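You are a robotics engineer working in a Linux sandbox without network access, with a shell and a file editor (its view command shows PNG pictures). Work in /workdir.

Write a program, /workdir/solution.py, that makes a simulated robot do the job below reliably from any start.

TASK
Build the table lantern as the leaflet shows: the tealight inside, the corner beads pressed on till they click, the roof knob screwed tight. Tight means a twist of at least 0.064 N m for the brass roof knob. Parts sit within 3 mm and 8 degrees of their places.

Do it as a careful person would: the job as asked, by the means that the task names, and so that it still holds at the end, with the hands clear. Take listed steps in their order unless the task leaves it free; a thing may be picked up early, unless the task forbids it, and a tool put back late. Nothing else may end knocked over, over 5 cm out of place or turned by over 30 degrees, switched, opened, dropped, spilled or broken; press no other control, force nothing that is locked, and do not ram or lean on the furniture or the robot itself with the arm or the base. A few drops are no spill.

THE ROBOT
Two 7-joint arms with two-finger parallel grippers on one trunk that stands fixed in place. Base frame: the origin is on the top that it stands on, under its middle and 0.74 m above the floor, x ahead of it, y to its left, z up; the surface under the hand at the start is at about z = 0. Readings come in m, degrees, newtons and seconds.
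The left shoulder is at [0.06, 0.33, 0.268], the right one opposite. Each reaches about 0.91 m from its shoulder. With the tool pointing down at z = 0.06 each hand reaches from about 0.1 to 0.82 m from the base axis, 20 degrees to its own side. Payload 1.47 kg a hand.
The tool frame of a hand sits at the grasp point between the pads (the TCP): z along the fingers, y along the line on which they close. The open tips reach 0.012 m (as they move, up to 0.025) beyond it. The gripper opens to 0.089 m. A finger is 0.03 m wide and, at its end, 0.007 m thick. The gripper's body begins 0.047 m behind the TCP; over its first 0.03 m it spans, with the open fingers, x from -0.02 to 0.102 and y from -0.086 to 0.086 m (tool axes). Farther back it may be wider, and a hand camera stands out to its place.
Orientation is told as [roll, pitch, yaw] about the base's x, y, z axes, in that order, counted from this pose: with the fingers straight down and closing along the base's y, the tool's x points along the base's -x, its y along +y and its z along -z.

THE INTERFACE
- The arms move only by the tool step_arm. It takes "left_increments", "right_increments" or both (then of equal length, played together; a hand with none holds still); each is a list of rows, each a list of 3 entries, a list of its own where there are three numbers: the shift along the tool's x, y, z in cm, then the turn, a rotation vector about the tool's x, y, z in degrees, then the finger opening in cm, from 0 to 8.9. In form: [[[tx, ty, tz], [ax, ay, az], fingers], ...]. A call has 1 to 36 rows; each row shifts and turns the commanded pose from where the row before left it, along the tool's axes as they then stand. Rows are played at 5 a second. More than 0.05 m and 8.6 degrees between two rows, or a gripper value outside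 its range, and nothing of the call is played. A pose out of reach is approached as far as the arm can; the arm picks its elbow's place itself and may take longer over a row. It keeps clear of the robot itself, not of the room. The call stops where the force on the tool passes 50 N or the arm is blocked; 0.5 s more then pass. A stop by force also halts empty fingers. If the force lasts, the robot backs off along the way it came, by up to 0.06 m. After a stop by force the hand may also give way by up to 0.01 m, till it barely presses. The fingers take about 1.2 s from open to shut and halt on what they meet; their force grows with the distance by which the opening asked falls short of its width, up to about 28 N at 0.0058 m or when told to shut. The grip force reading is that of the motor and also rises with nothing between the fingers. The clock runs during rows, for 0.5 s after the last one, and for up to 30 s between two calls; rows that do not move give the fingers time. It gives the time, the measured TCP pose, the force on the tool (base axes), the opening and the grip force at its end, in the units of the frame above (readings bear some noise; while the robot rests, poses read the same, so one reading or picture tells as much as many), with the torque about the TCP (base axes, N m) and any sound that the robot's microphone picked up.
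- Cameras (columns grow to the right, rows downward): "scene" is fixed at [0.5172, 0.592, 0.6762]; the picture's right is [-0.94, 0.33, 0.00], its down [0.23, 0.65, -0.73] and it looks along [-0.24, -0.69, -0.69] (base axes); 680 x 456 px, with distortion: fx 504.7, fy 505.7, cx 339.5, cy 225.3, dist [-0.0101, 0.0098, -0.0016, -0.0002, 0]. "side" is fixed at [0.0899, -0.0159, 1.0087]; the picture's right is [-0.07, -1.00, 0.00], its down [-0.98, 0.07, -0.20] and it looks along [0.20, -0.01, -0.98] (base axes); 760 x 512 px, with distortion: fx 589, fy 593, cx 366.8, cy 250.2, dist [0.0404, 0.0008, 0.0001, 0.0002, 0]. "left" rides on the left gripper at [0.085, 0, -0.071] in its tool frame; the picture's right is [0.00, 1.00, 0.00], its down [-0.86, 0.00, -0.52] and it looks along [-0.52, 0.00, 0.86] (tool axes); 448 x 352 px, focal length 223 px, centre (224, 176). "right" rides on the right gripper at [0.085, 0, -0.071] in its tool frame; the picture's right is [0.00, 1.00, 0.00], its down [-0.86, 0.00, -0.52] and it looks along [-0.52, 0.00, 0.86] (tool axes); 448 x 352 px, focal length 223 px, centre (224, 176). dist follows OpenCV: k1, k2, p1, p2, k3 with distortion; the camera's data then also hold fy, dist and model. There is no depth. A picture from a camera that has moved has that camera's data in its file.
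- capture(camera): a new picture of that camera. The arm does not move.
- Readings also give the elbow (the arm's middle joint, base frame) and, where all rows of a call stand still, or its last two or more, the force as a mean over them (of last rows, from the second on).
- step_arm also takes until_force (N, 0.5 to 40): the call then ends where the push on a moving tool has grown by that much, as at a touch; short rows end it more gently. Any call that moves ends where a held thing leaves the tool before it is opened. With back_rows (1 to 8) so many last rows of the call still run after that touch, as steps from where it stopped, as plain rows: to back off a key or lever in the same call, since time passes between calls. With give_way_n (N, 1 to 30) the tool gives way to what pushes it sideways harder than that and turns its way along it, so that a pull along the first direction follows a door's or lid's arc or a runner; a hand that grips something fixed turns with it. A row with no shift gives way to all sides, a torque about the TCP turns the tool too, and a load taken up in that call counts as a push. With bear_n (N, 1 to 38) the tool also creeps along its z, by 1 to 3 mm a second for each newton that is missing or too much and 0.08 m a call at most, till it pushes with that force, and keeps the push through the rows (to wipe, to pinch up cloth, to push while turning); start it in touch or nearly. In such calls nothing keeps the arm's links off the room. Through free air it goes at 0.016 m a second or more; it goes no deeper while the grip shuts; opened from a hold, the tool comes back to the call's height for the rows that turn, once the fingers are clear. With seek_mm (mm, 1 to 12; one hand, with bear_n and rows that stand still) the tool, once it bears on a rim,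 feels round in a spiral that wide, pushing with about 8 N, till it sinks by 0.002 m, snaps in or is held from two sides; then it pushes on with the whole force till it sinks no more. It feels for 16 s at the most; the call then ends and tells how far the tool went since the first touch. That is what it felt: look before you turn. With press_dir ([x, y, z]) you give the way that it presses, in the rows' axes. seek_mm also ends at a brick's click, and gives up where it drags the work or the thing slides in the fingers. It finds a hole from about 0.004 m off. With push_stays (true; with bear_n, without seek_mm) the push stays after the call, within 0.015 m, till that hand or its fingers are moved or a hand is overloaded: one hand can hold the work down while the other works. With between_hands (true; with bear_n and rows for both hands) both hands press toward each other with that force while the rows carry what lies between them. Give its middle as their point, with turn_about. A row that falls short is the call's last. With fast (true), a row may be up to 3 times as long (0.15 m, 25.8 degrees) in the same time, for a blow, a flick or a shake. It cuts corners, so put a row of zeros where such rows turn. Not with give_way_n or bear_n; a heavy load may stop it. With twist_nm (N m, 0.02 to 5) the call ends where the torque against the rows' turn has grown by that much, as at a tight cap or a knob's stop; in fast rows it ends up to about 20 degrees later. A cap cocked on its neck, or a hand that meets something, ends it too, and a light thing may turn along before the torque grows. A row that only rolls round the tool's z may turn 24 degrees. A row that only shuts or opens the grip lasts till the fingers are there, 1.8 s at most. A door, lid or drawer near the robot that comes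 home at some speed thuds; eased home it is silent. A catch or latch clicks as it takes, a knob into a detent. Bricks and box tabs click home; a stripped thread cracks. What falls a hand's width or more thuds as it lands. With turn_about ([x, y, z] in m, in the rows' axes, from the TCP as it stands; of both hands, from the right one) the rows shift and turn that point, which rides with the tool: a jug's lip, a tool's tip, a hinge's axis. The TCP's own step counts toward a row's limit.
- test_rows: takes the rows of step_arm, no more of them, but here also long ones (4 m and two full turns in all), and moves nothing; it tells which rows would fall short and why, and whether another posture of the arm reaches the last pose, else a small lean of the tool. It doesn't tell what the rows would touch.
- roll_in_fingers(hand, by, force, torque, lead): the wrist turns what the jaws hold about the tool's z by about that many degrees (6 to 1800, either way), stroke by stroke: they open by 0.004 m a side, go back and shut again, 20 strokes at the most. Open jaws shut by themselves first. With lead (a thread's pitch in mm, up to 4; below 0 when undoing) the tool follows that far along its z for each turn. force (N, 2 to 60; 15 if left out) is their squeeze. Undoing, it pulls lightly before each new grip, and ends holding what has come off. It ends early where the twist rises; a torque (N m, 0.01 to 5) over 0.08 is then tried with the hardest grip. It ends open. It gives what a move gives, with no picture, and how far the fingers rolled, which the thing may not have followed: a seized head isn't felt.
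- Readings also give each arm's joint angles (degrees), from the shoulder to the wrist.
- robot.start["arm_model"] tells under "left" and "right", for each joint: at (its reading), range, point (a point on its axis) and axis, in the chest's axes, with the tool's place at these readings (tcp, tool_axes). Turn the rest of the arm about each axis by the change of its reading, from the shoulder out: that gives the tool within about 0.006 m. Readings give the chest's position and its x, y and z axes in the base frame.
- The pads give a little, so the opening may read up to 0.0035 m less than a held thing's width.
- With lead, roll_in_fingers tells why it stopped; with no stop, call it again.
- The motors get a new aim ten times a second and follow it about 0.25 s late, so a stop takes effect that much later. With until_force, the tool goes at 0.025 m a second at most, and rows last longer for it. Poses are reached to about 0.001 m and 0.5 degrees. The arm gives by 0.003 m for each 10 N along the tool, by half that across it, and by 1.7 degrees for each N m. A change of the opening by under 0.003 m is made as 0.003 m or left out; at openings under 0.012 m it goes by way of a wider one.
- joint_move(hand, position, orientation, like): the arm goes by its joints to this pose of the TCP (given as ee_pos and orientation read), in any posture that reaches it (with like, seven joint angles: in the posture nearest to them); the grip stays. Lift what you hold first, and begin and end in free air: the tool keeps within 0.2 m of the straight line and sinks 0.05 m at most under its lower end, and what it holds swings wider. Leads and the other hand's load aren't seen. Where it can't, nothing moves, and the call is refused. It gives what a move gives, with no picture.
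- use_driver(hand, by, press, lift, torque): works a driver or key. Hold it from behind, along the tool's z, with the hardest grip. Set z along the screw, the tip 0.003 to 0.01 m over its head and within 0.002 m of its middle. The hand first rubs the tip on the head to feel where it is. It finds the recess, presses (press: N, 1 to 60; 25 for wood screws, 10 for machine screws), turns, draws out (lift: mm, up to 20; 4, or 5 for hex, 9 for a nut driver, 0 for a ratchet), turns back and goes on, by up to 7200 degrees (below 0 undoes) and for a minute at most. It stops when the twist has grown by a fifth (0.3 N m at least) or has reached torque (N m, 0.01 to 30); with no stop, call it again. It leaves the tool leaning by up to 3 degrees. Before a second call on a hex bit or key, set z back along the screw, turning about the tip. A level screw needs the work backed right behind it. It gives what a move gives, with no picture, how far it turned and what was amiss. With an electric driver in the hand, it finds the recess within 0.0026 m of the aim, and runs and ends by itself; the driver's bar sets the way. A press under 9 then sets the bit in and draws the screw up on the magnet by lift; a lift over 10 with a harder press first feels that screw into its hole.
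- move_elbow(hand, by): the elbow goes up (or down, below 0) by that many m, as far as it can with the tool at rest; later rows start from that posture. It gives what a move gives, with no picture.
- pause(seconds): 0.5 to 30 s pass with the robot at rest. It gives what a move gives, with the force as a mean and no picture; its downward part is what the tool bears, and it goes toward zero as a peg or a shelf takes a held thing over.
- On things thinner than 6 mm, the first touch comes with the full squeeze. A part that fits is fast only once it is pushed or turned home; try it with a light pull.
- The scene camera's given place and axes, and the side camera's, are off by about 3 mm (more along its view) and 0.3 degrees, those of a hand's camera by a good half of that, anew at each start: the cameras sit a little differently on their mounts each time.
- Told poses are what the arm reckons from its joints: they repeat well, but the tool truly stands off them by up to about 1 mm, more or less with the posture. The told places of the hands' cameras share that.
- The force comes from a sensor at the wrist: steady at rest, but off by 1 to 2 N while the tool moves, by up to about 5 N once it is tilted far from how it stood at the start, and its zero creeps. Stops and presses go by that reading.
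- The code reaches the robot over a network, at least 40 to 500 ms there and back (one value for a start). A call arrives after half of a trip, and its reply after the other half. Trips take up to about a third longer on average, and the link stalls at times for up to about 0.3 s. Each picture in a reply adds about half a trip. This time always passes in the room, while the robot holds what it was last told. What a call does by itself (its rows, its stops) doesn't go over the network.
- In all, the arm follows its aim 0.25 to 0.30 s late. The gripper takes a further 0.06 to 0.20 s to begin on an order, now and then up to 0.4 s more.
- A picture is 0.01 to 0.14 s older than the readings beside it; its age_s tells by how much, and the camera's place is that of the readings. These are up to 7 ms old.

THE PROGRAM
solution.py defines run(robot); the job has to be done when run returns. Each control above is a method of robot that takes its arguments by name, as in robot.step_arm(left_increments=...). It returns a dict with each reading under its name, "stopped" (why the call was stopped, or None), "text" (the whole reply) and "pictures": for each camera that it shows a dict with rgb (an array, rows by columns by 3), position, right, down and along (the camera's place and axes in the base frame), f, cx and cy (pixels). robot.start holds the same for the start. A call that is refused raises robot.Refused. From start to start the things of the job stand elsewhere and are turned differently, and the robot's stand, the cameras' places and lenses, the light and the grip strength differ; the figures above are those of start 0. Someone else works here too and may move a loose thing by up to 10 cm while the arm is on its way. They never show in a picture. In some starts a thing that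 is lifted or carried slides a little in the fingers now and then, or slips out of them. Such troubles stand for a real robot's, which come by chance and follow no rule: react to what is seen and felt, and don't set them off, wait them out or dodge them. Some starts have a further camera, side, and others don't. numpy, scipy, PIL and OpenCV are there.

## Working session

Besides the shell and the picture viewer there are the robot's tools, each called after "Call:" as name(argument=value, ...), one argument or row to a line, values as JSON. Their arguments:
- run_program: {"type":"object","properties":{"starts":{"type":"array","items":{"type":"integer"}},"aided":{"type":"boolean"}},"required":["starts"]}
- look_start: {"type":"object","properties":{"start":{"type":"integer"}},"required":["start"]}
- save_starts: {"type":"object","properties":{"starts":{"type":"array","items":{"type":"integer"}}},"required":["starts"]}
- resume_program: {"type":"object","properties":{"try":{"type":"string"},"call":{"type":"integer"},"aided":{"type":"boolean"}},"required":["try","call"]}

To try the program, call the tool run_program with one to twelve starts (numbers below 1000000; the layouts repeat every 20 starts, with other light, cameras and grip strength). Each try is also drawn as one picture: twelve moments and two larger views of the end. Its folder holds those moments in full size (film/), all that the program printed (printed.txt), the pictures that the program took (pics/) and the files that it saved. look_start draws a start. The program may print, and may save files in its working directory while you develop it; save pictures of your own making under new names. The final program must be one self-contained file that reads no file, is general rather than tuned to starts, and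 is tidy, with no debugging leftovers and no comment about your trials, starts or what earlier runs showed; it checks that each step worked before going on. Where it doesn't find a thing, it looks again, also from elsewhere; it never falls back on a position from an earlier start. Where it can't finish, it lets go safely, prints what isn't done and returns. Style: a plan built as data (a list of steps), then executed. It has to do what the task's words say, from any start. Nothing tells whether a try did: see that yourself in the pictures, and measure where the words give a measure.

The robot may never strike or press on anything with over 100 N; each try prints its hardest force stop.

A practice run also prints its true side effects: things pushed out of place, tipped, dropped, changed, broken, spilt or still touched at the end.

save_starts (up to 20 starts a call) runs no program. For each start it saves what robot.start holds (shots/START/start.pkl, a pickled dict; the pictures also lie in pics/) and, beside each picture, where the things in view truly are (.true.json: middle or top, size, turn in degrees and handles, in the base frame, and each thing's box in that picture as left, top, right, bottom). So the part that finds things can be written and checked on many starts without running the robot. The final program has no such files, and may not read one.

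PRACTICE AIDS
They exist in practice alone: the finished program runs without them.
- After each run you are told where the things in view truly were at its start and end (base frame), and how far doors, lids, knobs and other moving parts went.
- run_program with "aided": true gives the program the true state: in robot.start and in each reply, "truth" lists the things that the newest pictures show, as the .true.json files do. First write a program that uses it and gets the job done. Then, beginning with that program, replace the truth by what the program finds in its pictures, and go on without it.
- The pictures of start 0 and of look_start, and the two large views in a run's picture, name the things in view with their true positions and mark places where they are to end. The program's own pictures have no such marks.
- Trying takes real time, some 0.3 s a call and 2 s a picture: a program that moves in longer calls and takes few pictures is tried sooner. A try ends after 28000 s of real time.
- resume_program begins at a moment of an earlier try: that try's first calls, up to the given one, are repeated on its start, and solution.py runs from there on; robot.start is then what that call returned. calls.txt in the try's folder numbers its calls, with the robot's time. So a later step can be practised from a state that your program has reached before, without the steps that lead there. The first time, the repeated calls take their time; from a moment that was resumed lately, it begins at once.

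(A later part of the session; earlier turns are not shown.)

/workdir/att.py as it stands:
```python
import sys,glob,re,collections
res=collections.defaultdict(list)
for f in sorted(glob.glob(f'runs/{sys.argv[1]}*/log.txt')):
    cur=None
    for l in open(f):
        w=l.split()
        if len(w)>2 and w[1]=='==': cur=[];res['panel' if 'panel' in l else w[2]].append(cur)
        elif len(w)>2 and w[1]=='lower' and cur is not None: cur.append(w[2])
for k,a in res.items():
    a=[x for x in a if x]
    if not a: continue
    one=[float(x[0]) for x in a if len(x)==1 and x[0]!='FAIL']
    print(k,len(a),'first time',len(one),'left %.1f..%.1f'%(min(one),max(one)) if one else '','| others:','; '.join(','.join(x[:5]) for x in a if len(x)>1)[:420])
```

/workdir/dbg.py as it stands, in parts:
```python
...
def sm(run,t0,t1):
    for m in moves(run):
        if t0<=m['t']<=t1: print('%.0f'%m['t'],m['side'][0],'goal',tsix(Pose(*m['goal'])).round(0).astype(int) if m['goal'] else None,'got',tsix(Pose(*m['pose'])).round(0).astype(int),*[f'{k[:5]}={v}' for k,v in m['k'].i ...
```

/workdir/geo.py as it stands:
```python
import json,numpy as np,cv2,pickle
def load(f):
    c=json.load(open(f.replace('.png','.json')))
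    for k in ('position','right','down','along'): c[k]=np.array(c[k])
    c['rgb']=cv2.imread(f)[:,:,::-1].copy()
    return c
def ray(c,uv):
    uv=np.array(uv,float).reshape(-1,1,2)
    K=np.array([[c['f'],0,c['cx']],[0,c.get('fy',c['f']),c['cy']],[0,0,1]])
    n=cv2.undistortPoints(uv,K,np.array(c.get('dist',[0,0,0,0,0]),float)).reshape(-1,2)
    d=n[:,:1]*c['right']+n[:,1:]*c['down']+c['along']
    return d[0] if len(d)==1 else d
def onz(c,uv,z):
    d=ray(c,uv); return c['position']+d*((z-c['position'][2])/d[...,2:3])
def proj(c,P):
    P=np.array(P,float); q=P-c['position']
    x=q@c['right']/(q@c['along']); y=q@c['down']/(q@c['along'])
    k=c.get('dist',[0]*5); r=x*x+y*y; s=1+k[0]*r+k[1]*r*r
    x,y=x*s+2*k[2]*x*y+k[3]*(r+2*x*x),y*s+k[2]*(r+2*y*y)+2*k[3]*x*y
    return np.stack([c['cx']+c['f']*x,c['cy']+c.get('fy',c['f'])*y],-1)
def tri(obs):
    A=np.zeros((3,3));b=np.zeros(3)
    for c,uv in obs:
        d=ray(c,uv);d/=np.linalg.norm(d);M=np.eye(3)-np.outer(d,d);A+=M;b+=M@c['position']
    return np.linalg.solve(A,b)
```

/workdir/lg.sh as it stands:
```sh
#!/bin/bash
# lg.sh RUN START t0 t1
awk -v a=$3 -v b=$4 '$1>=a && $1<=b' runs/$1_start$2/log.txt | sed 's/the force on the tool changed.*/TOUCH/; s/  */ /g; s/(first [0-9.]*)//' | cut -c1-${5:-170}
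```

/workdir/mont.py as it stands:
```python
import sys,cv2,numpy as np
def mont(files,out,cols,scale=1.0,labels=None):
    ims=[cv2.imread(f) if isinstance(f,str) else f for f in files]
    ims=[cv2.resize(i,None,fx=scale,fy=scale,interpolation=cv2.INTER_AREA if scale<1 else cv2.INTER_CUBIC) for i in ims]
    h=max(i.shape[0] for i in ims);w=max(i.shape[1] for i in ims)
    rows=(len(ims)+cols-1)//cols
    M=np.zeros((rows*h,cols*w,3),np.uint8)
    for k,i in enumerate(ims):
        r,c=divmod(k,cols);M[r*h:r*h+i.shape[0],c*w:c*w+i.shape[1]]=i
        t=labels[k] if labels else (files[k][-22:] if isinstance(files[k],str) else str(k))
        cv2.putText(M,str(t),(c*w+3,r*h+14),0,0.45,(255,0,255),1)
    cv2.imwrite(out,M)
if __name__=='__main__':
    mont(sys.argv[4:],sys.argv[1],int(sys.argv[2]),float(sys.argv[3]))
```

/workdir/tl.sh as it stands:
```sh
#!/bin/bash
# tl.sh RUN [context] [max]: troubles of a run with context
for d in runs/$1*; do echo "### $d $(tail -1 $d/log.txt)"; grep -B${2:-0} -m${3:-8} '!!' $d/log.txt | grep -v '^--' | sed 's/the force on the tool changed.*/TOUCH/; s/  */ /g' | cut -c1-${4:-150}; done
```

Call:
run_program(
  starts=[52,53,54,55,56,57,58,59,60,64,68,71],
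)

```text
start 52: the program ran to its end; ended at 925 s after 525 calls; force stops 0; side effects: lantern bead0 on the floor; picture: runs/032_start52/film.png
truly, at the start (base frame, m): lantern base middle [0.218, 0.018, 0.066], turned -149.0 degrees; brass tealight dish middle [-0.009, -0.184, 0.007], turned 161.0 degrees; tealight middle [0.049, -0.103, 0.009], turned 165.0 degrees; grooved post middle [0.333, 0.318, 0.062], turned 92.0 degrees; grooved post middle [0.335, 0.264, 0.062], turned -178.0 degrees; grooved post middle [0.337, 0.21, 0.062], turned 92.0 degrees; grooved post middle [0.339, 0.156, 0.062], turned -178.0 degrees; red window panel middle [0.396, -0.185, 0.052], turned -88.0 degrees; yellow window panel middle [0.32, -0.304, 0.052], turned -88.0 degrees; green window panel middle [0.4, -0.301, 0.052], turned -88.0 degrees; blue window panel middle [0.316, -0.188, 0.052], turned -88.0 degrees; square frame middle [0.217, 0.21, 0.019], turned -90.0 degrees; copper roof middle [0.223, -0.364, 0.029], turned 177.0 degrees; white corner bead middle [0.125, 0.157, 0.008], turned 134.0 degrees; white corner bead middle [0.391, 0.018, 0.008], turned -75.0 degrees; white corner bead middle [0.387, -0.029, 0.008], turned -124.0 degrees
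truly, at the end (base frame, m): lantern base middle [0.219, 0.021, 0.066], turned -148.0 degrees; brass tealight dish middle [0.22, 0.02, 0.021], turned 107.0 degrees; tealight middle [0.219, 0.021, 0.026], turned 137.0 degrees; grooved post middle [0.288, 0.005, 0.064], turned 122.0 degrees; grooved post middle [0.204, -0.049, 0.064], turned 32.0 degrees; grooved post middle [0.15, 0.036, 0.064], turned -57.0 degrees; grooved post middle [0.235, 0.09, 0.064], turned -147.0 degrees; red window panel middle [0.177, -0.007, 0.066], turned -58.0 degrees; yellow window panel middle [0.246, -0.022, 0.066], turned -148.0 degrees; green window panel middle [0.262, 0.048, 0.066], turned -58.0 degrees; blue window panel middle [0.193, 0.063, 0.066], turned -148.0 degrees; square frame middle [0.187, 0.2, 0.017], turned -87.0 degrees; copper roof middle [0.223, -0.364, 0.029], turned 177.0 degrees; white corner bead middle [-1.384, -0.326, -0.733], turned -55.0 degrees; white corner bead middle [0.391, 0.018, 0.008], turned -75.0 degrees; white corner bead middle [0.387, -0.029, 0.008], turned -124.0 degrees
t908 Not done: frame onto the rods; bead 1 pressed on till it clicks; bead 2 pre

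start 53: the program ran to its end; ended at 945 s after 492 calls; force stops 0; side effects: none; picture: runs/032_start53/film.png
truly, at the start (base frame, m): lantern base middle [0.301, -0.034, 0.066], turned -93.0 degrees; brass tealight dish middle [0.012, -0.094, 0.007], turned -77.0 degrees; tealight middle [0.164, -0.167, 0.009], turned -133.0 degrees; grooved post middle [0.431, 0.261, 0.062], turned 79.0 degrees; grooved post middle [0.42, 0.208, 0.062], turned 169.0 degrees; grooved post middle [0.41, 0.155, 0.062], turned 79.0 degrees; grooved post middle [0.399, 0.102, 0.062], turned 169.0 degrees; red window panel middle [0.445, -0.207, 0.052], turned -90.0 degrees; yellow window panel middle [0.365, -0.323, 0.052], turned -90.0 degrees; green window panel middle [0.444, -0.323, 0.052], turned -90.0 degrees; blue window panel middle [0.365, -0.207, 0.052], turned -90.0 degrees; square frame middle [0.193, 0.165, 0.019], turned -104.0 degrees; copper roof middle [0.188, -0.336, 0.029], turned -179.0 degrees; white corner bead middle [0.405, -0.082, 0.008], turned 45.0 degrees; white corner bead middle [0.274, -0.202, 0.008], turned -33.0 degrees; white corner bead middle [0.409, -0.021, 0.008], turned 112.0 degrees
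truly, at the end (base frame, m): lantern base middle [0.303, -0.034, 0.066], turned -93.0 degrees; brass tealight dish middle [0.303, -0.034, 0.021], turned -139.0 degrees; tealight middle [0.303, -0.034, 0.026], turned 134.0 degrees; grooved post middle [0.351, -0.087, 0.064], turned 87.0 degrees; grooved post middle [0.251, -0.082, 0.064], turned -2.0 degrees; grooved post middle [0.255, 0.018, 0.064], turned -93.0 degrees; grooved post middle [0.355, 0.014, 0.064], turned 177.0 degrees; red window panel middle [0.253, -0.032, 0.066], turned -93.0 degrees; yellow window panel middle [0.301, -0.084, 0.066], turned -3.0 degrees; green window panel middle [0.353, -0.036, 0.066], turned -93.0 degrees; blue window panel middle [0.305, 0.016, 0.066], turned -3.0 degrees; square frame middle [0.303, -0.034, 0.119], turned -93.0 degrees; copper roof middle [0.303, -0.034, 0.145], turned -93.0 degrees; white corner bead middle [0.251, -0.082, 0.131], turned 123.0 degrees; white corner bead middle [0.355, 0.013, 0.131], turned -36.0 degrees; white corner bead middle [0.351, -0.086, 0.131], turned 171.0 degrees
t945 The lantern is built.

start 54: the program ran to its end; ended at 947 s after 483 calls; force stops 0; side effects: none; picture: runs/032_start54/film.png
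truly, at the start (base frame, m): lantern base middle [0.322, 0.018, 0.066], turned 169.0 degrees; brass tealight dish middle [0.347, -0.249, 0.007], turned 179.0 degrees; tealight middle [0.558, -0.257, 0.009], turned -3.0 degrees; grooved post middle [0.495, 0.226, 0.062], turned 90.0 degrees; grooved post middle [0.494, 0.172, 0.062], turned 180.0 degrees; grooved post middle [0.494, 0.118, 0.062], turned 90.0 degrees; grooved post middle [0.494, 0.064, 0.062], turned 180.0 degrees; red window panel middle [0.494, -0.157, 0.052], turned -90.0 degrees; yellow window panel middle [0.414, -0.273, 0.052], turned -90.0 degrees; green window panel middle [0.494, -0.273, 0.052], turned -90.0 degrees; blue window panel middle [0.414, -0.157, 0.052], turned -90.0 degrees; square frame middle [0.359, 0.253, 0.019], turned -114.0 degrees; copper roof middle [0.205, -0.353, 0.029], turned 165.0 degrees; white corner bead middle [0.325, -0.138, 0.008], turned 8.0 degrees; white corner bead middle [0.362, -0.168, 0.008], turned 37.0 degrees; white corner bead middle [0.484, -0.041, 0.008], turned 126.0 degrees
truly, at the end (base frame, m): lantern base middle [0.323, 0.018, 0.066], turned 171.0 degrees; brass tealight dish middle [0.323, 0.019, 0.021], turned -160.0 degrees; tealight middle [0.323, 0.019, 0.026], turned 78.0 degrees; grooved post middle [0.38, 0.06, 0.064], turned 170.0 degrees; grooved post middle [0.281, 0.076, 0.064], turned -99.0 degrees; grooved post middle [0.364, -0.039, 0.064], turned 80.0 degrees; grooved post middle [0.265, -0.024, 0.064], turned -9.0 degrees; red window panel middle [0.274, 0.026, 0.066], turned -99.0 degrees; yellow window panel middle [0.315, -0.031, 0.066], turned -9.0 degrees; green window panel middle [0.372, 0.011, 0.066],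 turned -99.0 degrees; blue window panel middle [0.331, 0.068, 0.066], turned -9.0 degrees; square frame middle [0.323, 0.019, 0.119], turned -99.0 degrees; copper roof middle [0.323, 0.019, 0.145], turned 171.0 degrees; white corner bead middle [0.38, 0.06, 0.131], turned 17.0 degrees; white corner bead middle [0.281, 0.075, 0.131], turned 44.0 degrees; white corner bead middle [0.266, -0.024, 0.131], turned 149.0 degrees
t947 The lantern is built.

start 55: the program ran to its end; ended at 1163 s after 527 calls; force stops 0; side effects: none; picture: runs/032_start55/film.png
truly, at the start (base frame, m): lantern base middle [0.337, -0.031, 0.066], turned -95.0 degrees; brass tealight dish middle [0.214, -0.08, 0.007], turned -120.0 degrees; tealight middle [0.27, -0.192, 0.009], turned -52.0 degrees; grooved post middle [0.434, 0.247, 0.062], turned 105.0 degrees; grooved post middle [0.448, 0.195, 0.062], turned -165.0 degrees; grooved post middle [0.463, 0.143, 0.062], turned 105.0 degrees; grooved post middle [0.477, 0.091, 0.062], turned -165.0 degrees; red window panel middle [0.48, -0.183, 0.052], turned -89.0 degrees; yellow window panel middle [0.403, -0.301, 0.052], turned -89.0 degrees; green window panel middle [0.482, -0.299, 0.052], turned -89.0 degrees; blue window panel middle [0.4, -0.185, 0.052], turned -89.0 degrees; square frame middle [0.317, 0.16, 0.019], turned -90.0 degrees; copper roof middle [0.259, -0.293, 0.029], turned 174.0 degrees; white corner bead middle [0.188, 0.162, 0.008], turned 132.0 degrees; white corner bead middle [0.439, -0.053, 0.008], turned -169.0 degrees; white corner bead middle [0.158, -0.207, 0.008], turned -98.0 degrees
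truly, at the end (base frame, m): lantern base middle [0.338, -0.032, 0.066], turned -97.0 degrees; brass tealight dish middle [0.338, -0.033, 0.021], turned -67.0 degrees; tealight middle [0.338, -0.033, 0.026], turned -29.0 degrees; grooved post middle [0.295, 0.023, 0.064], turned -97.0 degrees; grooved post middle [0.394, 0.011, 0.064], turned 173.0 degrees; grooved post middle [0.283, -0.076, 0.064], turned -7.0 degrees; grooved post middle [0.382, -0.088, 0.064], turned 83.0 degrees; red window panel middle [0.289, -0.026, 0.066], turned 83.0 degrees; yellow window panel middle [0.333, -0.082, 0.066], turned 173.0 degrees; green window panel middle [0.388, -0.038, 0.066], turned -96.0 degrees; blue window panel middle [0.344, 0.017, 0.066], turned -7.0 degrees; square frame middle [0.339, -0.032, 0.119], turned -97.0 degrees; copper roof middle [0.339, -0.032, 0.145], turned 173.0 degrees; white corner bead middle [0.394, 0.012, 0.131], turned 165.0 degrees; white corner bead middle [0.283, -0.076, 0.131], turned -123.0 degrees; white corner bead middle [0.294, 0.023, 0.131], turned -107.0 degrees
t1163 The lantern is built.

start 56: the program ran to its end; ended at 927 s after 457 calls; force stops 0; side effects: none; picture: runs/032_start56/film.png
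truly, at the start (base frame, m): lantern base middle [0.364, -0.286, 0.066], turned -87.0 degrees; brass tealight dish middle [0.275, -0.527, 0.007], turned 155.0 degrees; tealight middle [0.292, -0.434, 0.009], turned 33.0 degrees; grooved post middle [0.445, 0.015, 0.062], turned 108.0 degrees; grooved post middle [0.462, -0.036, 0.062], turned -162.0 degrees; grooved post middle [0.478, -0.087, 0.062], turned 108.0 degrees; grooved post middle [0.495, -0.139, 0.062], turned -162.0 degrees; red window panel middle [0.473, -0.506, 0.052], turned -91.0 degrees; yellow window panel middle [0.392, -0.622, 0.052], turned -91.0 degrees; green window panel middle [0.472, -0.622, 0.052], turned -91.0 degrees; blue window panel middle [0.393, -0.506, 0.052], turned -91.0 degrees; square frame middle [0.245, -0.09, 0.019], turned -88.0 degrees; copper roof middle [0.07, -0.521, 0.029], turned -47.0 degrees; white corner bead middle [0.366, -0.171, 0.008], turned -50.0 degrees; white corner bead middle [0.222, -0.418, 0.008], turned 132.0 degrees; white corner bead middle [0.259, -0.37, 0.008], turned 88.0 degrees
truly, at the end (base frame, m): lantern base middle [0.369, -0.283, 0.066], turned -92.0 degrees; brass tealight dish middle [0.369, -0.283, 0.021], turned -177.0 degrees; tealight middle [0.369, -0.283, 0.026], turned 91.0 degrees; grooved post middle [0.317, -0.331, 0.064], turned -4.0 degrees; grooved post middle [0.32, -0.231, 0.064], turned -91.0 degrees; grooved post middle [0.421, -0.235, 0.064], turned 179.0 degrees; grooved post middle [0.417, -0.335, 0.064], turned 88.0 degrees; red window panel middle [0.319, -0.281, 0.066], turned -92.0 degrees; yellow window panel middle [0.367, -0.333, 0.066], turned -2.0 degrees; green window panel middle [0.419, -0.285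, 0.066], turned -92.0 degrees; blue window panel middle [0.37, -0.233, 0.066], turned -2.0 degrees; square frame middle [0.369, -0.283, 0.119], turned -92.0 degrees; copper roof middle [0.369, -0.283, 0.145], turned -3.0 degrees; white corner bead middle [0.317, -0.331, 0.131], turned -113.0 degrees; white corner bead middle [0.42, -0.235, 0.131], turned 155.0 degrees; white corner bead middle [0.32, -0.231, 0.131], turned 145.0 degrees
t927 The lantern is built.

start 57: the program ran to its end; ended at 929 s after 489 calls; force stops 0; side effects: none; picture: runs/032_start57/film.png
truly, at the start (base frame, m): lantern base middle [0.338, 0.03, 0.066], turned 96.0 degrees; brass tealight dish middle [0.224, -0.222, 0.007], turned 160.0 degrees; tealight middle [0.17, 0.016, 0.009], turned -110.0 degrees; grooved post middle [0.471, 0.292, 0.062], turned 91.0 degrees; grooved post middle [0.471, 0.238, 0.062], turned -179.0 degrees; grooved post middle [0.472, 0.184, 0.062], turned 91.0 degrees; grooved post middle [0.472, 0.13, 0.062], turned -179.0 degrees; red window panel middle [0.494, -0.157, 0.052], turned -90.0 degrees; yellow window panel middle [0.414, -0.273, 0.052], turned -90.0 degrees; green window panel middle [0.494, -0.273, 0.052], turned -90.0 degrees; blue window panel middle [0.414, -0.157, 0.052], turned -90.0 degrees; square frame middle [0.266, 0.229, 0.019], turned -81.0 degrees; copper roof middle [0.242, -0.354, 0.029], turned 95.0 degrees; white corner bead middle [0.473, -0.014, 0.008], turned -39.0 degrees; white corner bead middle [0.375, 0.315, 0.008], turned 96.0 degrees; white corner bead middle [0.185, -0.041, 0.008], turned 167.0 degrees
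truly, at the end (base frame, m): lantern base middle [0.342, 0.03, 0.066], turned 97.0 degrees; brass tealight dish middle [0.342, 0.031, 0.021], turned 171.0 degrees; tealight middle [0.341, 0.031, 0.026], turned -163.0 degrees; grooved post middle [0.297, -0.026, 0.064], turned 7.0 degrees; grooved post middle [0.286, 0.074, 0.064], turned -83.0 degrees; grooved post middle [0.397, -0.014, 0.064], turned 97.0 degrees; grooved post middle [0.386, 0.085, 0.064], turned -174.0 degrees; red window panel middle [0.292, 0.025, 0.066], turned 97.0 degrees; yellow window panel middle [0.348, -0.02, 0.066], turned -174.0 degrees; green window panel middle [0.391, 0.035, 0.066], turned -83.0 degrees; blue window panel middle [0.336, 0.08, 0.066], turned 6.0 degrees; square frame middle [0.342, 0.03, 0.119], turned -83.0 degrees; copper roof middle [0.342, 0.031, 0.145], turned -174.0 degrees; white corner bead middle [0.397, -0.014, 0.131], turned -30.0 degrees; white corner bead middle [0.298, -0.025, 0.131], turned 44.0 degrees; white corner bead middle [0.385, 0.086, 0.131], turned 144.0 degrees
t929 The lantern is built.

start 58: the program ran to its end; ended at 769 s after 489 calls; force stops 0; side effects: none; picture: runs/032_start58/film.png
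truly, at the start (base frame, m): lantern base middle [0.269, 0.016, 0.066], turned 93.0 degrees; brass tealight dish middle [0.099, -0.048, 0.007], turned -36.0 degrees; tealight middle [0.263, -0.169, 0.009], turned -148.0 degrees; grooved post middle [0.475, 0.32, 0.062], turned 78.0 degrees; grooved post middle [0.464, 0.267, 0.062], turned 168.0 degrees; grooved post middle [0.453, 0.214, 0.062], turned 78.0 degrees; grooved post middle [0.442, 0.162, 0.062], turned 168.0 degrees; red window panel middle [0.465, -0.173, 0.052], turned -85.0 degrees; yellow window panel middle [0.396, -0.296, 0.052], turned -85.0 degrees; green window panel middle [0.475, -0.288, 0.052], turned -85.0 degrees; blue window panel middle [0.385, -0.18, 0.052], turned -85.0 degrees; square frame middle [0.293, 0.206, 0.019], turned -78.0 degrees; copper roof middle [0.279, -0.336, 0.029], turned 35.0 degrees; white corner bead middle [0.474, 0.057, 0.008], turned 148.0 degrees; white corner bead middle [0.244, -0.101, 0.008], turned -172.0 degrees; white corner bead middle [0.598, -0.258, 0.008], turned 20.0 degrees
truly, at the end (base frame, m): lantern base middle [0.273, 0.019, 0.066], turned 92.0 degrees; brass tealight dish middle [0.273, 0.019, 0.021], turned -34.0 degrees; tealight middle [0.273, 0.02, 0.026], turned -176.0 degrees; grooved post middle [0.225, -0.033, 0.064], turned 1.0 degrees; grooved post middle [0.325, -0.028, 0.064], turned 92.0 degrees; grooved post middle [0.22, 0.067, 0.064], turned -88.0 degrees; grooved post middle [0.321, 0.071, 0.064], turned -178.0 degrees; red window panel middle [0.223, 0.017, 0.066], turned -87.0 degrees; yellow window panel middle [0.275, -0.03, 0.066], turned 3.0 degrees; green window panel middle [0.323, 0.021, 0.066], turned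 -88.0 degrees; blue window panel middle [0.27, 0.069, 0.066], turned 2.0 degrees; square frame middle [0.273, 0.02, 0.119], turned -88.0 degrees; copper roof middle [0.279, -0.336, 0.029], turned 35.0 degrees; white corner bead middle [0.474, 0.057, 0.008], turned 148.0 degrees; white corner bead middle [0.244, -0.101, 0.008], turned -172.0 degrees; white corner bead middle [0.598, -0.258, 0.008], turned 20.0 degrees
t759 Not done: bead 1 pressed on till it clicks; bead 2 pressed on till it click

start 59: the program ran to its end; ended at 993 s after 508 calls; force stops 0; side effects: none; picture: runs/032_start59/film.png
truly, at the start (base frame, m): lantern base middle [0.335, 0.005, 0.066], turned -174.0 degrees; brass tealight dish middle [0.152, -0.101, 0.007], turned 120.0 degrees; tealight middle [0.344, -0.182, 0.009], turned 112.0 degrees; grooved post middle [0.464, 0.265, 0.062], turned 89.0 degrees; grooved post middle [0.463, 0.211, 0.062], turned 179.0 degrees; grooved post middle [0.462, 0.157, 0.062], turned 89.0 degrees; grooved post middle [0.461, 0.103, 0.062], turned 179.0 degrees; red window panel middle [0.494, -0.157, 0.052], turned -90.0 degrees; yellow window panel middle [0.414, -0.273, 0.052], turned -90.0 degrees; green window panel middle [0.494, -0.273, 0.052], turned -90.0 degrees; blue window panel middle [0.414, -0.157, 0.052], turned -90.0 degrees; square frame middle [0.238, 0.232, 0.019], turned -119.0 degrees; copper roof middle [0.197, -0.216, 0.029], turned -143.0 degrees; white corner bead middle [0.182, 0.108, 0.008], turned 89.0 degrees; white corner bead middle [0.397, 0.135, 0.008], turned -86.0 degrees; white corner bead middle [0.355, -0.326, 0.008], turned -41.0 degrees
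truly, at the end (base frame, m): lantern base middle [0.339, 0.004, 0.066], turned -171.0 degrees; brass tealight dish middle [0.339, 0.004, 0.021], turned 38.0 degrees; tealight middle [0.339, 0.004, 0.026], turned 61.0 degrees; grooved post middle [0.381, 0.061, 0.064], turned -171.0 degrees; grooved post middle [0.282, 0.045, 0.064], turned -81.0 degrees; grooved post middle [0.297, -0.053, 0.064], turned 8.0 degrees; grooved post middle [0.396, -0.039, 0.064], turned 99.0 degrees; red window panel middle [0.29, -0.004, 0.066], turned 99.0 degrees; yellow window panel middle [0.346, -0.046, 0.066], turned -172.0 degrees; green window panel middle [0.389, 0.011, 0.066], turned -81.0 degrees; blue window panel middle [0.332, 0.053, 0.066], turned 9.0 degrees; square frame middle [0.339, 0.004, 0.119], turned -171.0 degrees; copper roof middle [0.339, 0.004, 0.145], turned -82.0 degrees; white corner bead middle [0.381, 0.061, 0.131], turned 43.0 degrees; white corner bead middle [0.396, -0.038, 0.131], turned -104.0 degrees; white corner bead middle [0.282, 0.045, 0.131], turned 14.0 degrees
t993 The lantern is built.

start 60: the program ran to its end; ended at 915 s after 477 calls; force stops 0; side effects: none; picture: runs/032_start60/film.png
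truly, at the start (base frame, m): lantern base middle [0.319, 0.032, 0.066], turned -86.0 degrees; brass tealight dish middle [0.204, -0.095, 0.007], turned -164.0 degrees; tealight middle [0.352, -0.096, 0.009], turned 9.0 degrees; grooved post middle [0.478, 0.272, 0.062], turned 95.0 degrees; grooved post middle [0.483, 0.219, 0.062], turned -175.0 degrees; grooved post middle [0.487, 0.165, 0.062], turned 95.0 degrees; grooved post middle [0.492, 0.111, 0.062], turned -175.0 degrees; red window panel middle [0.494, -0.157, 0.052], turned -90.0 degrees; yellow window panel middle [0.414, -0.273, 0.052], turned -90.0 degrees; green window panel middle [0.494, -0.273, 0.052], turned -90.0 degrees; blue window panel middle [0.414, -0.157, 0.052], turned -90.0 degrees; square frame middle [0.31, 0.222, 0.019], turned -84.0 degrees; copper roof middle [0.226, -0.233, 0.029], turned 30.0 degrees; white corner bead middle [0.499, 0.033, 0.008], turned 75.0 degrees; white corner bead middle [0.447, -0.049, 0.008], turned -39.0 degrees; white corner bead middle [0.189, 0.039, 0.008], turned 111.0 degrees
truly, at the end (base frame, m): lantern base middle [0.325, 0.036, 0.066], turned -87.0 degrees; brass tealight dish middle [0.325, 0.037, 0.021], turned -162.0 degrees; tealight middle [0.325, 0.037, 0.026], turned -18.0 degrees; grooved post middle [0.373, 0.088, 0.064], turned -176.0 degrees; grooved post middle [0.273, 0.084, 0.064], turned -87.0 degrees; grooved post middle [0.278, -0.016, 0.064], turned 1.0 degrees; grooved post middle [0.378, -0.012, 0.064], turned 93.0 degrees; red window panel middle [0.276, 0.034, 0.066], turned -87.0 degrees; yellow window panel middle [0.328, -0.014, 0.066], turned 2.0 degrees; green window panel middle [0.375, 0.038, 0.066],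 turned -87.0 degrees; blue window panel middle [0.323, 0.086, 0.066], turned 3.0 degrees; square frame middle [0.326, 0.036, 0.119], turned -87.0 degrees; copper roof middle [0.326, 0.036, 0.145], turned 92.0 degrees; white corner bead middle [0.278, -0.016, 0.131], turned 55.0 degrees; white corner bead middle [0.373, 0.088, 0.131], turned -36.0 degrees; white corner bead middle [0.273, 0.084, 0.131], turned 54.0 degrees
t915 The lantern is built.

start 64: the program ran to its end; ended at 185 s after 128 calls; force stops 0; side effects: none; picture: runs/032_start64/film.png
truly, at the start (base frame, m): lantern base middle [0.253, -0.306, 0.066], turned 95.0 degrees; brass tealight dish middle [0.446, -0.616, 0.007], turned -101.0 degrees; tealight middle [0.251, -0.502, 0.009], turned -35.0 degrees; grooved post middle [0.469, -0.004, 0.062], turned 92.0 degrees; grooved post middle [0.471, -0.058, 0.062], turned -178.0 degrees; grooved post middle [0.473, -0.112, 0.062], turned 92.0 degrees; grooved post middle [0.475, -0.166, 0.062], turned -178.0 degrees; red window panel middle [0.494, -0.397, 0.052], turned -88.0 degrees; yellow window panel middle [0.418, -0.516, 0.052], turned -88.0 degrees; green window panel middle [0.498, -0.513, 0.052], turned -88.0 degrees; blue window panel middle [0.414, -0.4, 0.052], turned -88.0 degrees; square frame middle [0.294, -0.054, 0.019], turned -103.0 degrees; copper roof middle [0.138, -0.507, 0.029], turned 83.0 degrees; white corner bead middle [0.431, -0.242, 0.008], turned -151.0 degrees; white corner bead middle [0.36, -0.47, 0.008], turned 142.0 degrees; white corner bead middle [0.387, -0.269, 0.008], turned -5.0 degrees
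truly, at the end (base frame, m): lantern base middle [0.194, -0.232, 0.066], turned 95.0 degrees; brass tealight dish middle [0.444, -0.616, 0.007], turned -104.0 degrees; tealight middle [0.251, -0.502, 0.009], turned -35.0 degrees; grooved post middle [0.469, -0.004, 0.062], turned 92.0 degrees; grooved post middle [0.471, -0.058, 0.062], turned -178.0 degrees; grooved post middle [0.473, -0.112, 0.062], turned 92.0 degrees; grooved post middle [0.475, -0.166, 0.062], turned -178.0 degrees; red window panel middle [0.494, -0.397, 0.052], turned -88.0 degrees; yellow window panel middle [0.418, -0.516, 0.052], turned -88.0 degrees; green window panel middle [0.498, -0.513, 0.052], turned -88.0 degrees; blue window panel middle [0.414, -0.4, 0.052], turned -88.0 degrees; square frame middle [0.294, -0.054, 0.019], turned -103.0 degrees; copper roof middle [0.138, -0.507, 0.029], turned 83.0 degrees; white corner bead middle [0.431, -0.242, 0.008], turned -151.0 degrees; white corner bead middle [0.36, -0.47, 0.008], turned 142.0 degrees; white corner bead middle [0.387, -0.269, 0.008], turned -5.0 degrees
t154 Not done: dish into the base; tealight into the dish; post 1 onto its rod;

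start 68: the program ran to its end; ended at 896 s after 534 calls; force stops 0; side effects: none; picture: runs/032_start68/film.png
truly, at the start (base frame, m): lantern base middle [0.386, -0.193, 0.066], turned 91.0 degrees; brass tealight dish middle [0.219, -0.165, 0.007], turned -31.0 degrees; tealight middle [0.348, -0.441, 0.009], turned -6.0 degrees; grooved post middle [0.474, 0.099, 0.062], turned 88.0 degrees; grooved post middle [0.472, 0.045, 0.062], turned 178.0 degrees; grooved post middle [0.471, -0.009, 0.062], turned 88.0 degrees; grooved post middle [0.469, -0.063, 0.062], turned 178.0 degrees; red window panel middle [0.494, -0.357, 0.052], turned -90.0 degrees; yellow window panel middle [0.414, -0.473, 0.052], turned -90.0 degrees; green window panel middle [0.494, -0.473, 0.052], turned -90.0 degrees; blue window panel middle [0.414, -0.357, 0.052], turned -90.0 degrees; square frame middle [0.261, -0.012, 0.019], turned -89.0 degrees; copper roof middle [0.161, -0.486, 0.029], turned -77.0 degrees; white corner bead middle [0.261, -0.354, 0.008], turned -65.0 degrees; white corner bead middle [0.489, -0.201, 0.008], turned -74.0 degrees; white corner bead middle [0.376, 0.052, 0.008], turned 148.0 degrees
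truly, at the end (base frame, m): lantern base middle [0.389, -0.191, 0.066], turned 93.0 degrees; brass tealight dish middle [0.389, -0.191, 0.021], turned -55.0 degrees; tealight middle [0.389, -0.191, 0.026], turned 56.0 degrees; grooved post middle [0.436, -0.139, 0.064], turned -176.0 degrees; grooved post middle [0.441, -0.239, 0.064], turned 93.0 degrees; grooved post middle [0.341, -0.243, 0.064], turned 2.0 degrees; grooved post middle [0.337, -0.143, 0.064], turned -87.0 degrees; red window panel middle [0.34, -0.193, 0.066], turned -87.0 degrees; yellow window panel middle [0.391, -0.241, 0.066], turned 2.0 degrees; green window panel middle [0.439, -0.189, 0.066], turned -87.0 degrees; blue window panel middle [0.387, -0.141, 0.066], turned -178.0 degrees; square frame middle [0.389, -0.191, 0.119], turned -177.0 degrees; copper roof middle [0.161, -0.486, 0.029], turned -77.0 degrees; white corner bead middle [0.337, -0.143, 0.131], turned -19.0 degrees; white corner bead middle [0.489, -0.201, 0.008], turned -74.0 degrees; white corner bead middle [0.437, -0.139, 0.131], turned 129.0 degrees
t882 Not done: bead 4 pressed on till it clicks; roof onto the frame; knob screw

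start 71: the program ran to its end; ended at 945 s after 482 calls; force stops 0; side effects: none; picture: runs/032_start71/film.png
truly, at the start (base frame, m): lantern base middle [0.233, 0.014, 0.066], turned -99.0 degrees; brass tealight dish middle [0.33, -0.287, 0.007], turned 52.0 degrees; tealight middle [0.406, -0.027, 0.009], turned -29.0 degrees; grooved post middle [0.476, 0.285, 0.062], turned 91.0 degrees; grooved post middle [0.477, 0.231, 0.062], turned -179.0 degrees; grooved post middle [0.478, 0.177, 0.062], turned 91.0 degrees; grooved post middle [0.479, 0.123, 0.062], turned -179.0 degrees; red window panel middle [0.494, -0.157, 0.052], turned -90.0 degrees; yellow window panel middle [0.414, -0.273, 0.052], turned -90.0 degrees; green window panel middle [0.494, -0.273, 0.052], turned -90.0 degrees; blue window panel middle [0.414, -0.157, 0.052], turned -90.0 degrees; square frame middle [0.262, 0.207, 0.019], turned -61.0 degrees; copper roof middle [0.215, -0.226, 0.029], turned 80.0 degrees; white corner bead middle [0.382, 0.238, 0.008], turned -40.0 degrees; white corner bead middle [0.302, -0.163, 0.008], turned 56.0 degrees; white corner bead middle [0.58, -0.262, 0.008], turned -111.0 degrees
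truly, at the end (base frame, m): lantern base middle [0.234, 0.013, 0.066], turned -99.0 degrees; brass tealight dish middle [0.234, 0.014, 0.021], turned 71.0 degrees; tealight middle [0.234, 0.013, 0.026], turned 23.0 degrees; grooved post middle [0.291, 0.055, 0.064], turned 171.0 degrees; grooved post middle [0.192, 0.07, 0.064], turned -98.0 degrees; grooved post middle [0.177, -0.029, 0.064], turned -9.0 degrees; grooved post middle [0.275, -0.044, 0.064], turned 81.0 degrees; red window panel middle [0.185, 0.02, 0.066], turned 82.0 degrees; yellow window panel middle [0.226, -0.036, 0.066], turned -9.0 degrees; green window panel middle [0.283, 0.006, 0.066], turned 81.0 degrees; blue window panel middle [0.241, 0.063, 0.066], turned -8.0 degrees; square frame middle [0.234, 0.013, 0.119], turned -99.0 degrees; copper roof middle [0.215, -0.226, 0.029], turned 80.0 degrees; white corner bead middle [0.382, 0.238, 0.008], turned -40.0 degrees; white corner bead middle [0.302, -0.163, 0.008], turned 56.0 degrees; white corner bead middle [0.58, -0.262, 0.008], turned -111.0 degrees
t933 Not done: frame onto the rods; bead 1 pressed on till it clicks; bead 2 pre
```

```bash
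cd /workdir && ./tl.sh 032 0 14 130; python att.py 032
```

```text
### runs/032_start52   925 real 1007 s
 463 !! green panel between its posts: the green panel is not where it was
 643 !! frame onto the rods: the frame has left the fingers
 650 !! frame onto the rods: the arm fell short
 705 !! frame onto the rods: the frame is not where it was
 746 !! frame onto the rods: the frame is not where it was
 786 !! frame onto the rods: the frame is not where it was
 827 !! frame onto the rods: the frame is not where it was
 868 !! frame onto the rods: the frame is not where it was
 908 !! frame onto the rods: the frame is not where it was
 908 !! Not done: frame onto the rods; bead 1 pressed on till it clicks; bead 2 pressed on till it clicks; bead 3 pressed on till 
### runs/032_start53   945 real 1668 s
 945 !! The lantern is built.
### runs/032_start54   947 real 1675 s
 947 !! The lantern is built.
### runs/032_start55  1163 real 1884 s
 1163 !! The lantern is built.
### runs/032_start56   927 real 1592 s
 927 !! The lantern is built.
### runs/032_start57   929 real 1687 s
 929 !! The lantern is built.
### runs/032_start58   768 real 871 s
 91 !! dish into the base: stopped in row 1 (right hand): TOUCH
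 108 !! dish into the base: the dish is not where it was
 658 !! bead 1 pressed on till it clicks: the bead has left the fingers
 759 !! bead 1 pressed on till it clicks: the bead is nowhere to be seen
 759 !! Not done: bead 1 pressed on till it clicks; bead 2 pressed on till it clicks; bead 3 pressed on till it clicks; bead 4 pre
### runs/032_start59   993 real 1715 s
 993 !! The lantern is built.
### runs/032_start60   915 real 1589 s
 915 !! The lantern is built.
### runs/032_start64   185 real 214 s
 73 !! dish into the base: the base is not where it was
 154 !! dish into the base: there is no room to put the dish down
 154 !! Not done: dish into the base; tealight into the dish; post 1 onto its rod; post 2 onto its rod; post 3 onto its rod; post 
### runs/032_start68   896 real 1132 s
 102 !! dish into the base: the dish has left the fingers
 759 !! bead 4 pressed on till it clicks: stopped in row 1 (right hand): TOUCH
 776 !! bead 4 pressed on till it clicks: stopped in row 1 (right hand): TOUCH
 794 !! bead 4 pressed on till it clicks: stopped in row 1 (right hand): TOUCH
 812 !! bead 4 pressed on till it clicks: stopped in row 1 (right hand): TOUCH
 830 !! bead 4 pressed on till it clicks: stopped in row 1 (right hand): TOUCH
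 847 !! bead 4 pressed on till it clicks: stopped in row 1 (right hand): TOUCH
 865 !! bead 4 pressed on till it clicks: stopped in row 1 (right hand): TOUCH
 882 !! bead 4 pressed on till it clicks: stopped in row 1 (right hand): TOUCH
 882 !! Not done: bead 4 pressed on till it clicks; roof onto the frame; knob screwed tight; hands clear
### runs/032_start71   945 real 982 s
 442 !! blue panel between its posts: the blue panel has left the fingers
 477 !! blue panel between its posts: the blue panel is not where it was
 564 !! green panel between its posts: the green panel is not where it was
 646 !! yellow panel between its posts: the yellow panel is not where it was
 790 !! frame onto the rods: the base is not where it was
 799 !! frame onto the rods: the frame has left the fingers
 933 !! frame onto the rods: the frame is nowhere to be seen
 933 !! Not done: frame onto the rods; bead 1 pressed on till it clicks; bead 2 pressed on till it clicks; bead 3 pressed on till 
dish 12 first time 11 left -1.1..2.0 | others: 0.3,-1.0
tealight 11 first time 11 left 0.5..1.7 | others: 
post 44 first time 43 left -2.3..0.7 | others: 117.8,-0.3
panel 44 first time 42 left -0.5..1.1 | others: 2.2,2.2; 96.3,0.2
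frame 9 first time 9 left -0.6..0.4 | others: 
bead 31 first time 26 left -0.4..1.8 | others: 6.7,0.8; 6.8,1.0; 8.0,4.1,1.3; 6.7,1.4; 2.3,1.9
roof 7 first time 7 left -0.3..0.9 | others: 
knob 7 first time 5 left 0.5..1.0 | others: 1.6,0.9; -0.1,0.7
```

```bash
cd /workdir && ./lg.sh 032 52 430 475; ./lg.sh 032 52 615 750; OMP_NUM_THREADS=1 python -c "
from dbg import *
sm('032_start52',625,668)"
```

```text
 439 look 48 l [192. 63. 232.] yaw 32 tilt 0 q7 -74/-84 elb 533 w 2.8
 439 held [-0.49 -0.13 0.15 -0.06 -0.13 -0.12] share 0.97  
 439 lantern [218.41 20.23 -0.23 0.05 0.01 32.04] share 0.94  
 439 host shift [-0.15 0.05 -0. ] 0.8384615384615385
 447 lower -0.1 off [-0.36 -0.88] F [0.5, 0.0, 0.5] () stop
 451 look 49 l [191. 62. 158.] yaw 32 tilt 0 q7 -75/-84 elb 545 w 30.0
 451 seat [0.97] 
 451 == green panel between its posts
 458 do move_elbow [224.8 391.6 260.7] w 30.0
 463 look 50 l [224. 392. 203.] yaw 87 tilt 30 q7 -140/-113 elb 516 w 30.0
 463 part green panel [0. 0. 0.] share 0.27  FAIL
 463 !! green panel between its posts: the green panel is not where it was
 472 look 51 l [268. 402. 308.] yaw 139 tilt 0 q7 -85/-60 elb 462 w 88.8
 616 lower -0.3 off [ 0.53 -0.71] F [-0.3, -0.6, 1.2] () stop
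 620 look 69 r [178. -7. 158.] yaw 122 tilt 0 q7 126/128 elb 562 w 30.0
 620 seat [1.] 
 620 == frame onto the rods
 632 look 70 r [270. 208. 140.] yaw -90 tilt 0 q7 -21/-21 elb 511 w 44.0
 632 part frame [-0.28 3.07 -0.13] share 1.00  
 638 look 71 r [269. 210. 40.] yaw -90 tilt 0 q7 -21/-21 elb 480 w 44.0
 638 part frame [ 0. -0.3 0.01] share 1.00  
 643 text stopped in row 5 (right hand): the held thing left the tool; the commanded pose is now the measured one
 643 !! frame onto the rods: the frame has left the fingers
 644 text heard: thud, thud
 650 !! frame onto the rods: the arm fell short
 651 == frame onto the rods
 655 look 72 r [230. -20. 380.] yaw -120 tilt 0 q7 0/1 elb 558 w 88.8
 659 look 73 r [ 230. -250. 380.] yaw -120 tilt 0 q7 -17/-35 elb 472 w 88.8
 663 look 74 r [ 230. -479. 381.] yaw -120 tilt 0 q7 -44/-101 elb 402 w 88.8
 669 do move_elbow [ 140.9 -639.5 380. ] w 88.8
 681 do move_elbow [229.2 129.5 379.9] w 88.8
 683 look 75 l [230. 130. 380.] yaw 120 tilt 0 q7 -12/-11 elb 525 w 88.8
 687 look 76 l [ 230. -100. 380.] yaw 120 tilt 0 q7 8/8 elb 563 w 88.8
 687 find frame [[189.0, 199.0, 4.0]]
 699 look 77 l [241. 203. 141.] yaw -86 tilt 0 q7 116/129 elb 490 w 44.0
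 699 part frame [-2.99 0.33 -1.74] share 0.46  
 705 look 78 l [238. 201. 40.] yaw -88 tilt 0 q7 114/128 elb 549 w 44.0
 705 part frame [0. 0. 0.] share 0.34  FAIL
 705 !! frame onto the rods: the frame is not where it was
 724 look 79 l [213. 171. 308.] yaw 74 tilt 0 q7 -37/-60 elb 467 w 88.8
 730 look 80 l [213. 171. 308.] yaw -166 tilt 0 q7 58/60 elb 487 w 88.8
 730 find frame [[187.0, 199.0, 4.0]]
 730 == frame onto the rods
 740 look 81 l [239. 203. 140.] yaw -87 tilt 0 q7 116/129 elb 489 w 43.7
 740 part frame [-0.85 -0.45 -1.18] share 0.46  
 746 look 82 l [238. 201. 41.] yaw -88 tilt 0 q7 114/128 elb 549 w 43.7
 746 part frame [0. 0. 0.] share 0.33  FAIL
 746 !! frame onto the rods: the frame is not where it was
626 r goal [270 207 260   0   0 -90] got [270 208 260   0   0 -90] grip=44  F [0.1, -1.4, 0.5] w 44 q7 -21
632 r goal [270 207 140   0   0 -90] got [270 208 140   0   0 -90] grip=44 until=6.0  F [0.1, -0.8, 0.5] w 44 q7 -21
633 r goal [269 210 140   0   0 -90] got [269 210 141   0   0 -90]  F [0.3, -0.9, 0.8] w 44 q7 -21
638 r goal [269 210  40   0   0 -90] got [269 210  40   0   0 -90] until=4.0  F [0.1, -0.6, 0.7] w 44 q7 -21
640 r goal None got [270 210  40   0   0 -90] grip=0  F [-0.1, -0.7, 1.1] w 24 q7 -21
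641 r goal [269 210  65   0   0 -90] got [269 210  66   0   0 -90] until=20  F [0.3, -0.9, 0.1] w 24 q7 -21
643 r goal [269 210 260   0   0 -90] got [269 210 229   0   0 -90] STOP F [-0.1, -1.0, 0.0] w 0 q7 -21
644 r goal None got [269 210 229   0   0 -90] grip=14.0  F [0.1, -0.9, 0.7] w 14 q7 -21
646 r goal [269 210 260   0   0 -90] got [269 210 261   0   0 -90] until=25  F [0.1, -0.9, 0.5] w 14 q7 -21
647 r goal [269 210 260   0   0 -90] got [269 210 260   0   0 -90]  F [0.0, -1.0, 0.5] w 14 q7 -21
649 r goal [217 208 308   0   0 -46] got [242 209 285   0   0 -68] grip=88.9  F [0.3, -1.1, 0.9] w 89 q7 -40
650 r goal [217 208 308   0   0 -46] got [242 209 285   0   0 -68] grip=88.9  F [0.2, -0.9, 0.5] w 89 q7 -40
650 r goal None got [242 209 285   0   0 -68] grip=88.9  F [0.2, -0.9, 0.6] w 89 q7 -40
651 r goal [242 209 285   0   0 -68] got [242 209 285   0   0 -68] until=25  F [0.2, -0.9, 0.5] w 89 q7 -40
652 r goal [242 209 285   0   0 -68] got [242 209 285   0   0 -68]  F [0.2, -0.9, 0.7] w 89 q7 -40
654 r goal [ 230  -20  380    0    0 -120] got [ 230  -20  379    0    0 -120] grip=88.9  F [0.1, -0.9, 0.5] w 89 q7 1
655 r goal [ 230  -20  380    0    0 -120] got [ 230  -20  380    0    0 -120] grip=88.9  F [-0.1, -0.9, 0.7] w 89 q7 0
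656 r goal [ 230  -20  380    0    0 -120] got [ 230  -20  380    0    0 -120]  F [-0.1, -1.0, 0.6] w 89 q7 0
658 r goal [ 230 -250  380    0    0 -120] got [ 230 -251  380    0    0 -120] grip=88.9  F [0.3, -0.7, 0.5] w 89 q7 -17
659 r goal [ 230 -250  380    0    0 -120] got [ 230 -250  380    0    0 -120] grip=88.9  F [0.1, -0.5, 0.5] w 89 q7 -17
660 r goal [ 230 -250  380    0    0 -120] got [ 230 -250  380    0    0 -120]  F [0.2, -0.7, 0.4] w 89 q7 -17
662 r goal [ 230 -480  380    0    0 -120] got [ 230 -480  379    0    0 -120] grip=88.9  F [0.3, -1.0, 0.7] w 89 q7 -44
663 r goal [ 230 -480  380    0    0 -120] got [ 230 -479  381    0    0 -120] grip=88.9  F [0.1, -0.6, 0.5] w 89 q7 -44
664 r goal [ 230 -480  380    0    0 -120] got [ 230 -479  381    0    0 -120]  F [0.1, -1.0, 0.5] w 89 q7 -44
667 r goal [ 140 -640  380    0    0 -160] got [ 141 -639  379    0    0 -160]  F [-0.3, -0.8, 0.6] w 89 q7 -37
```

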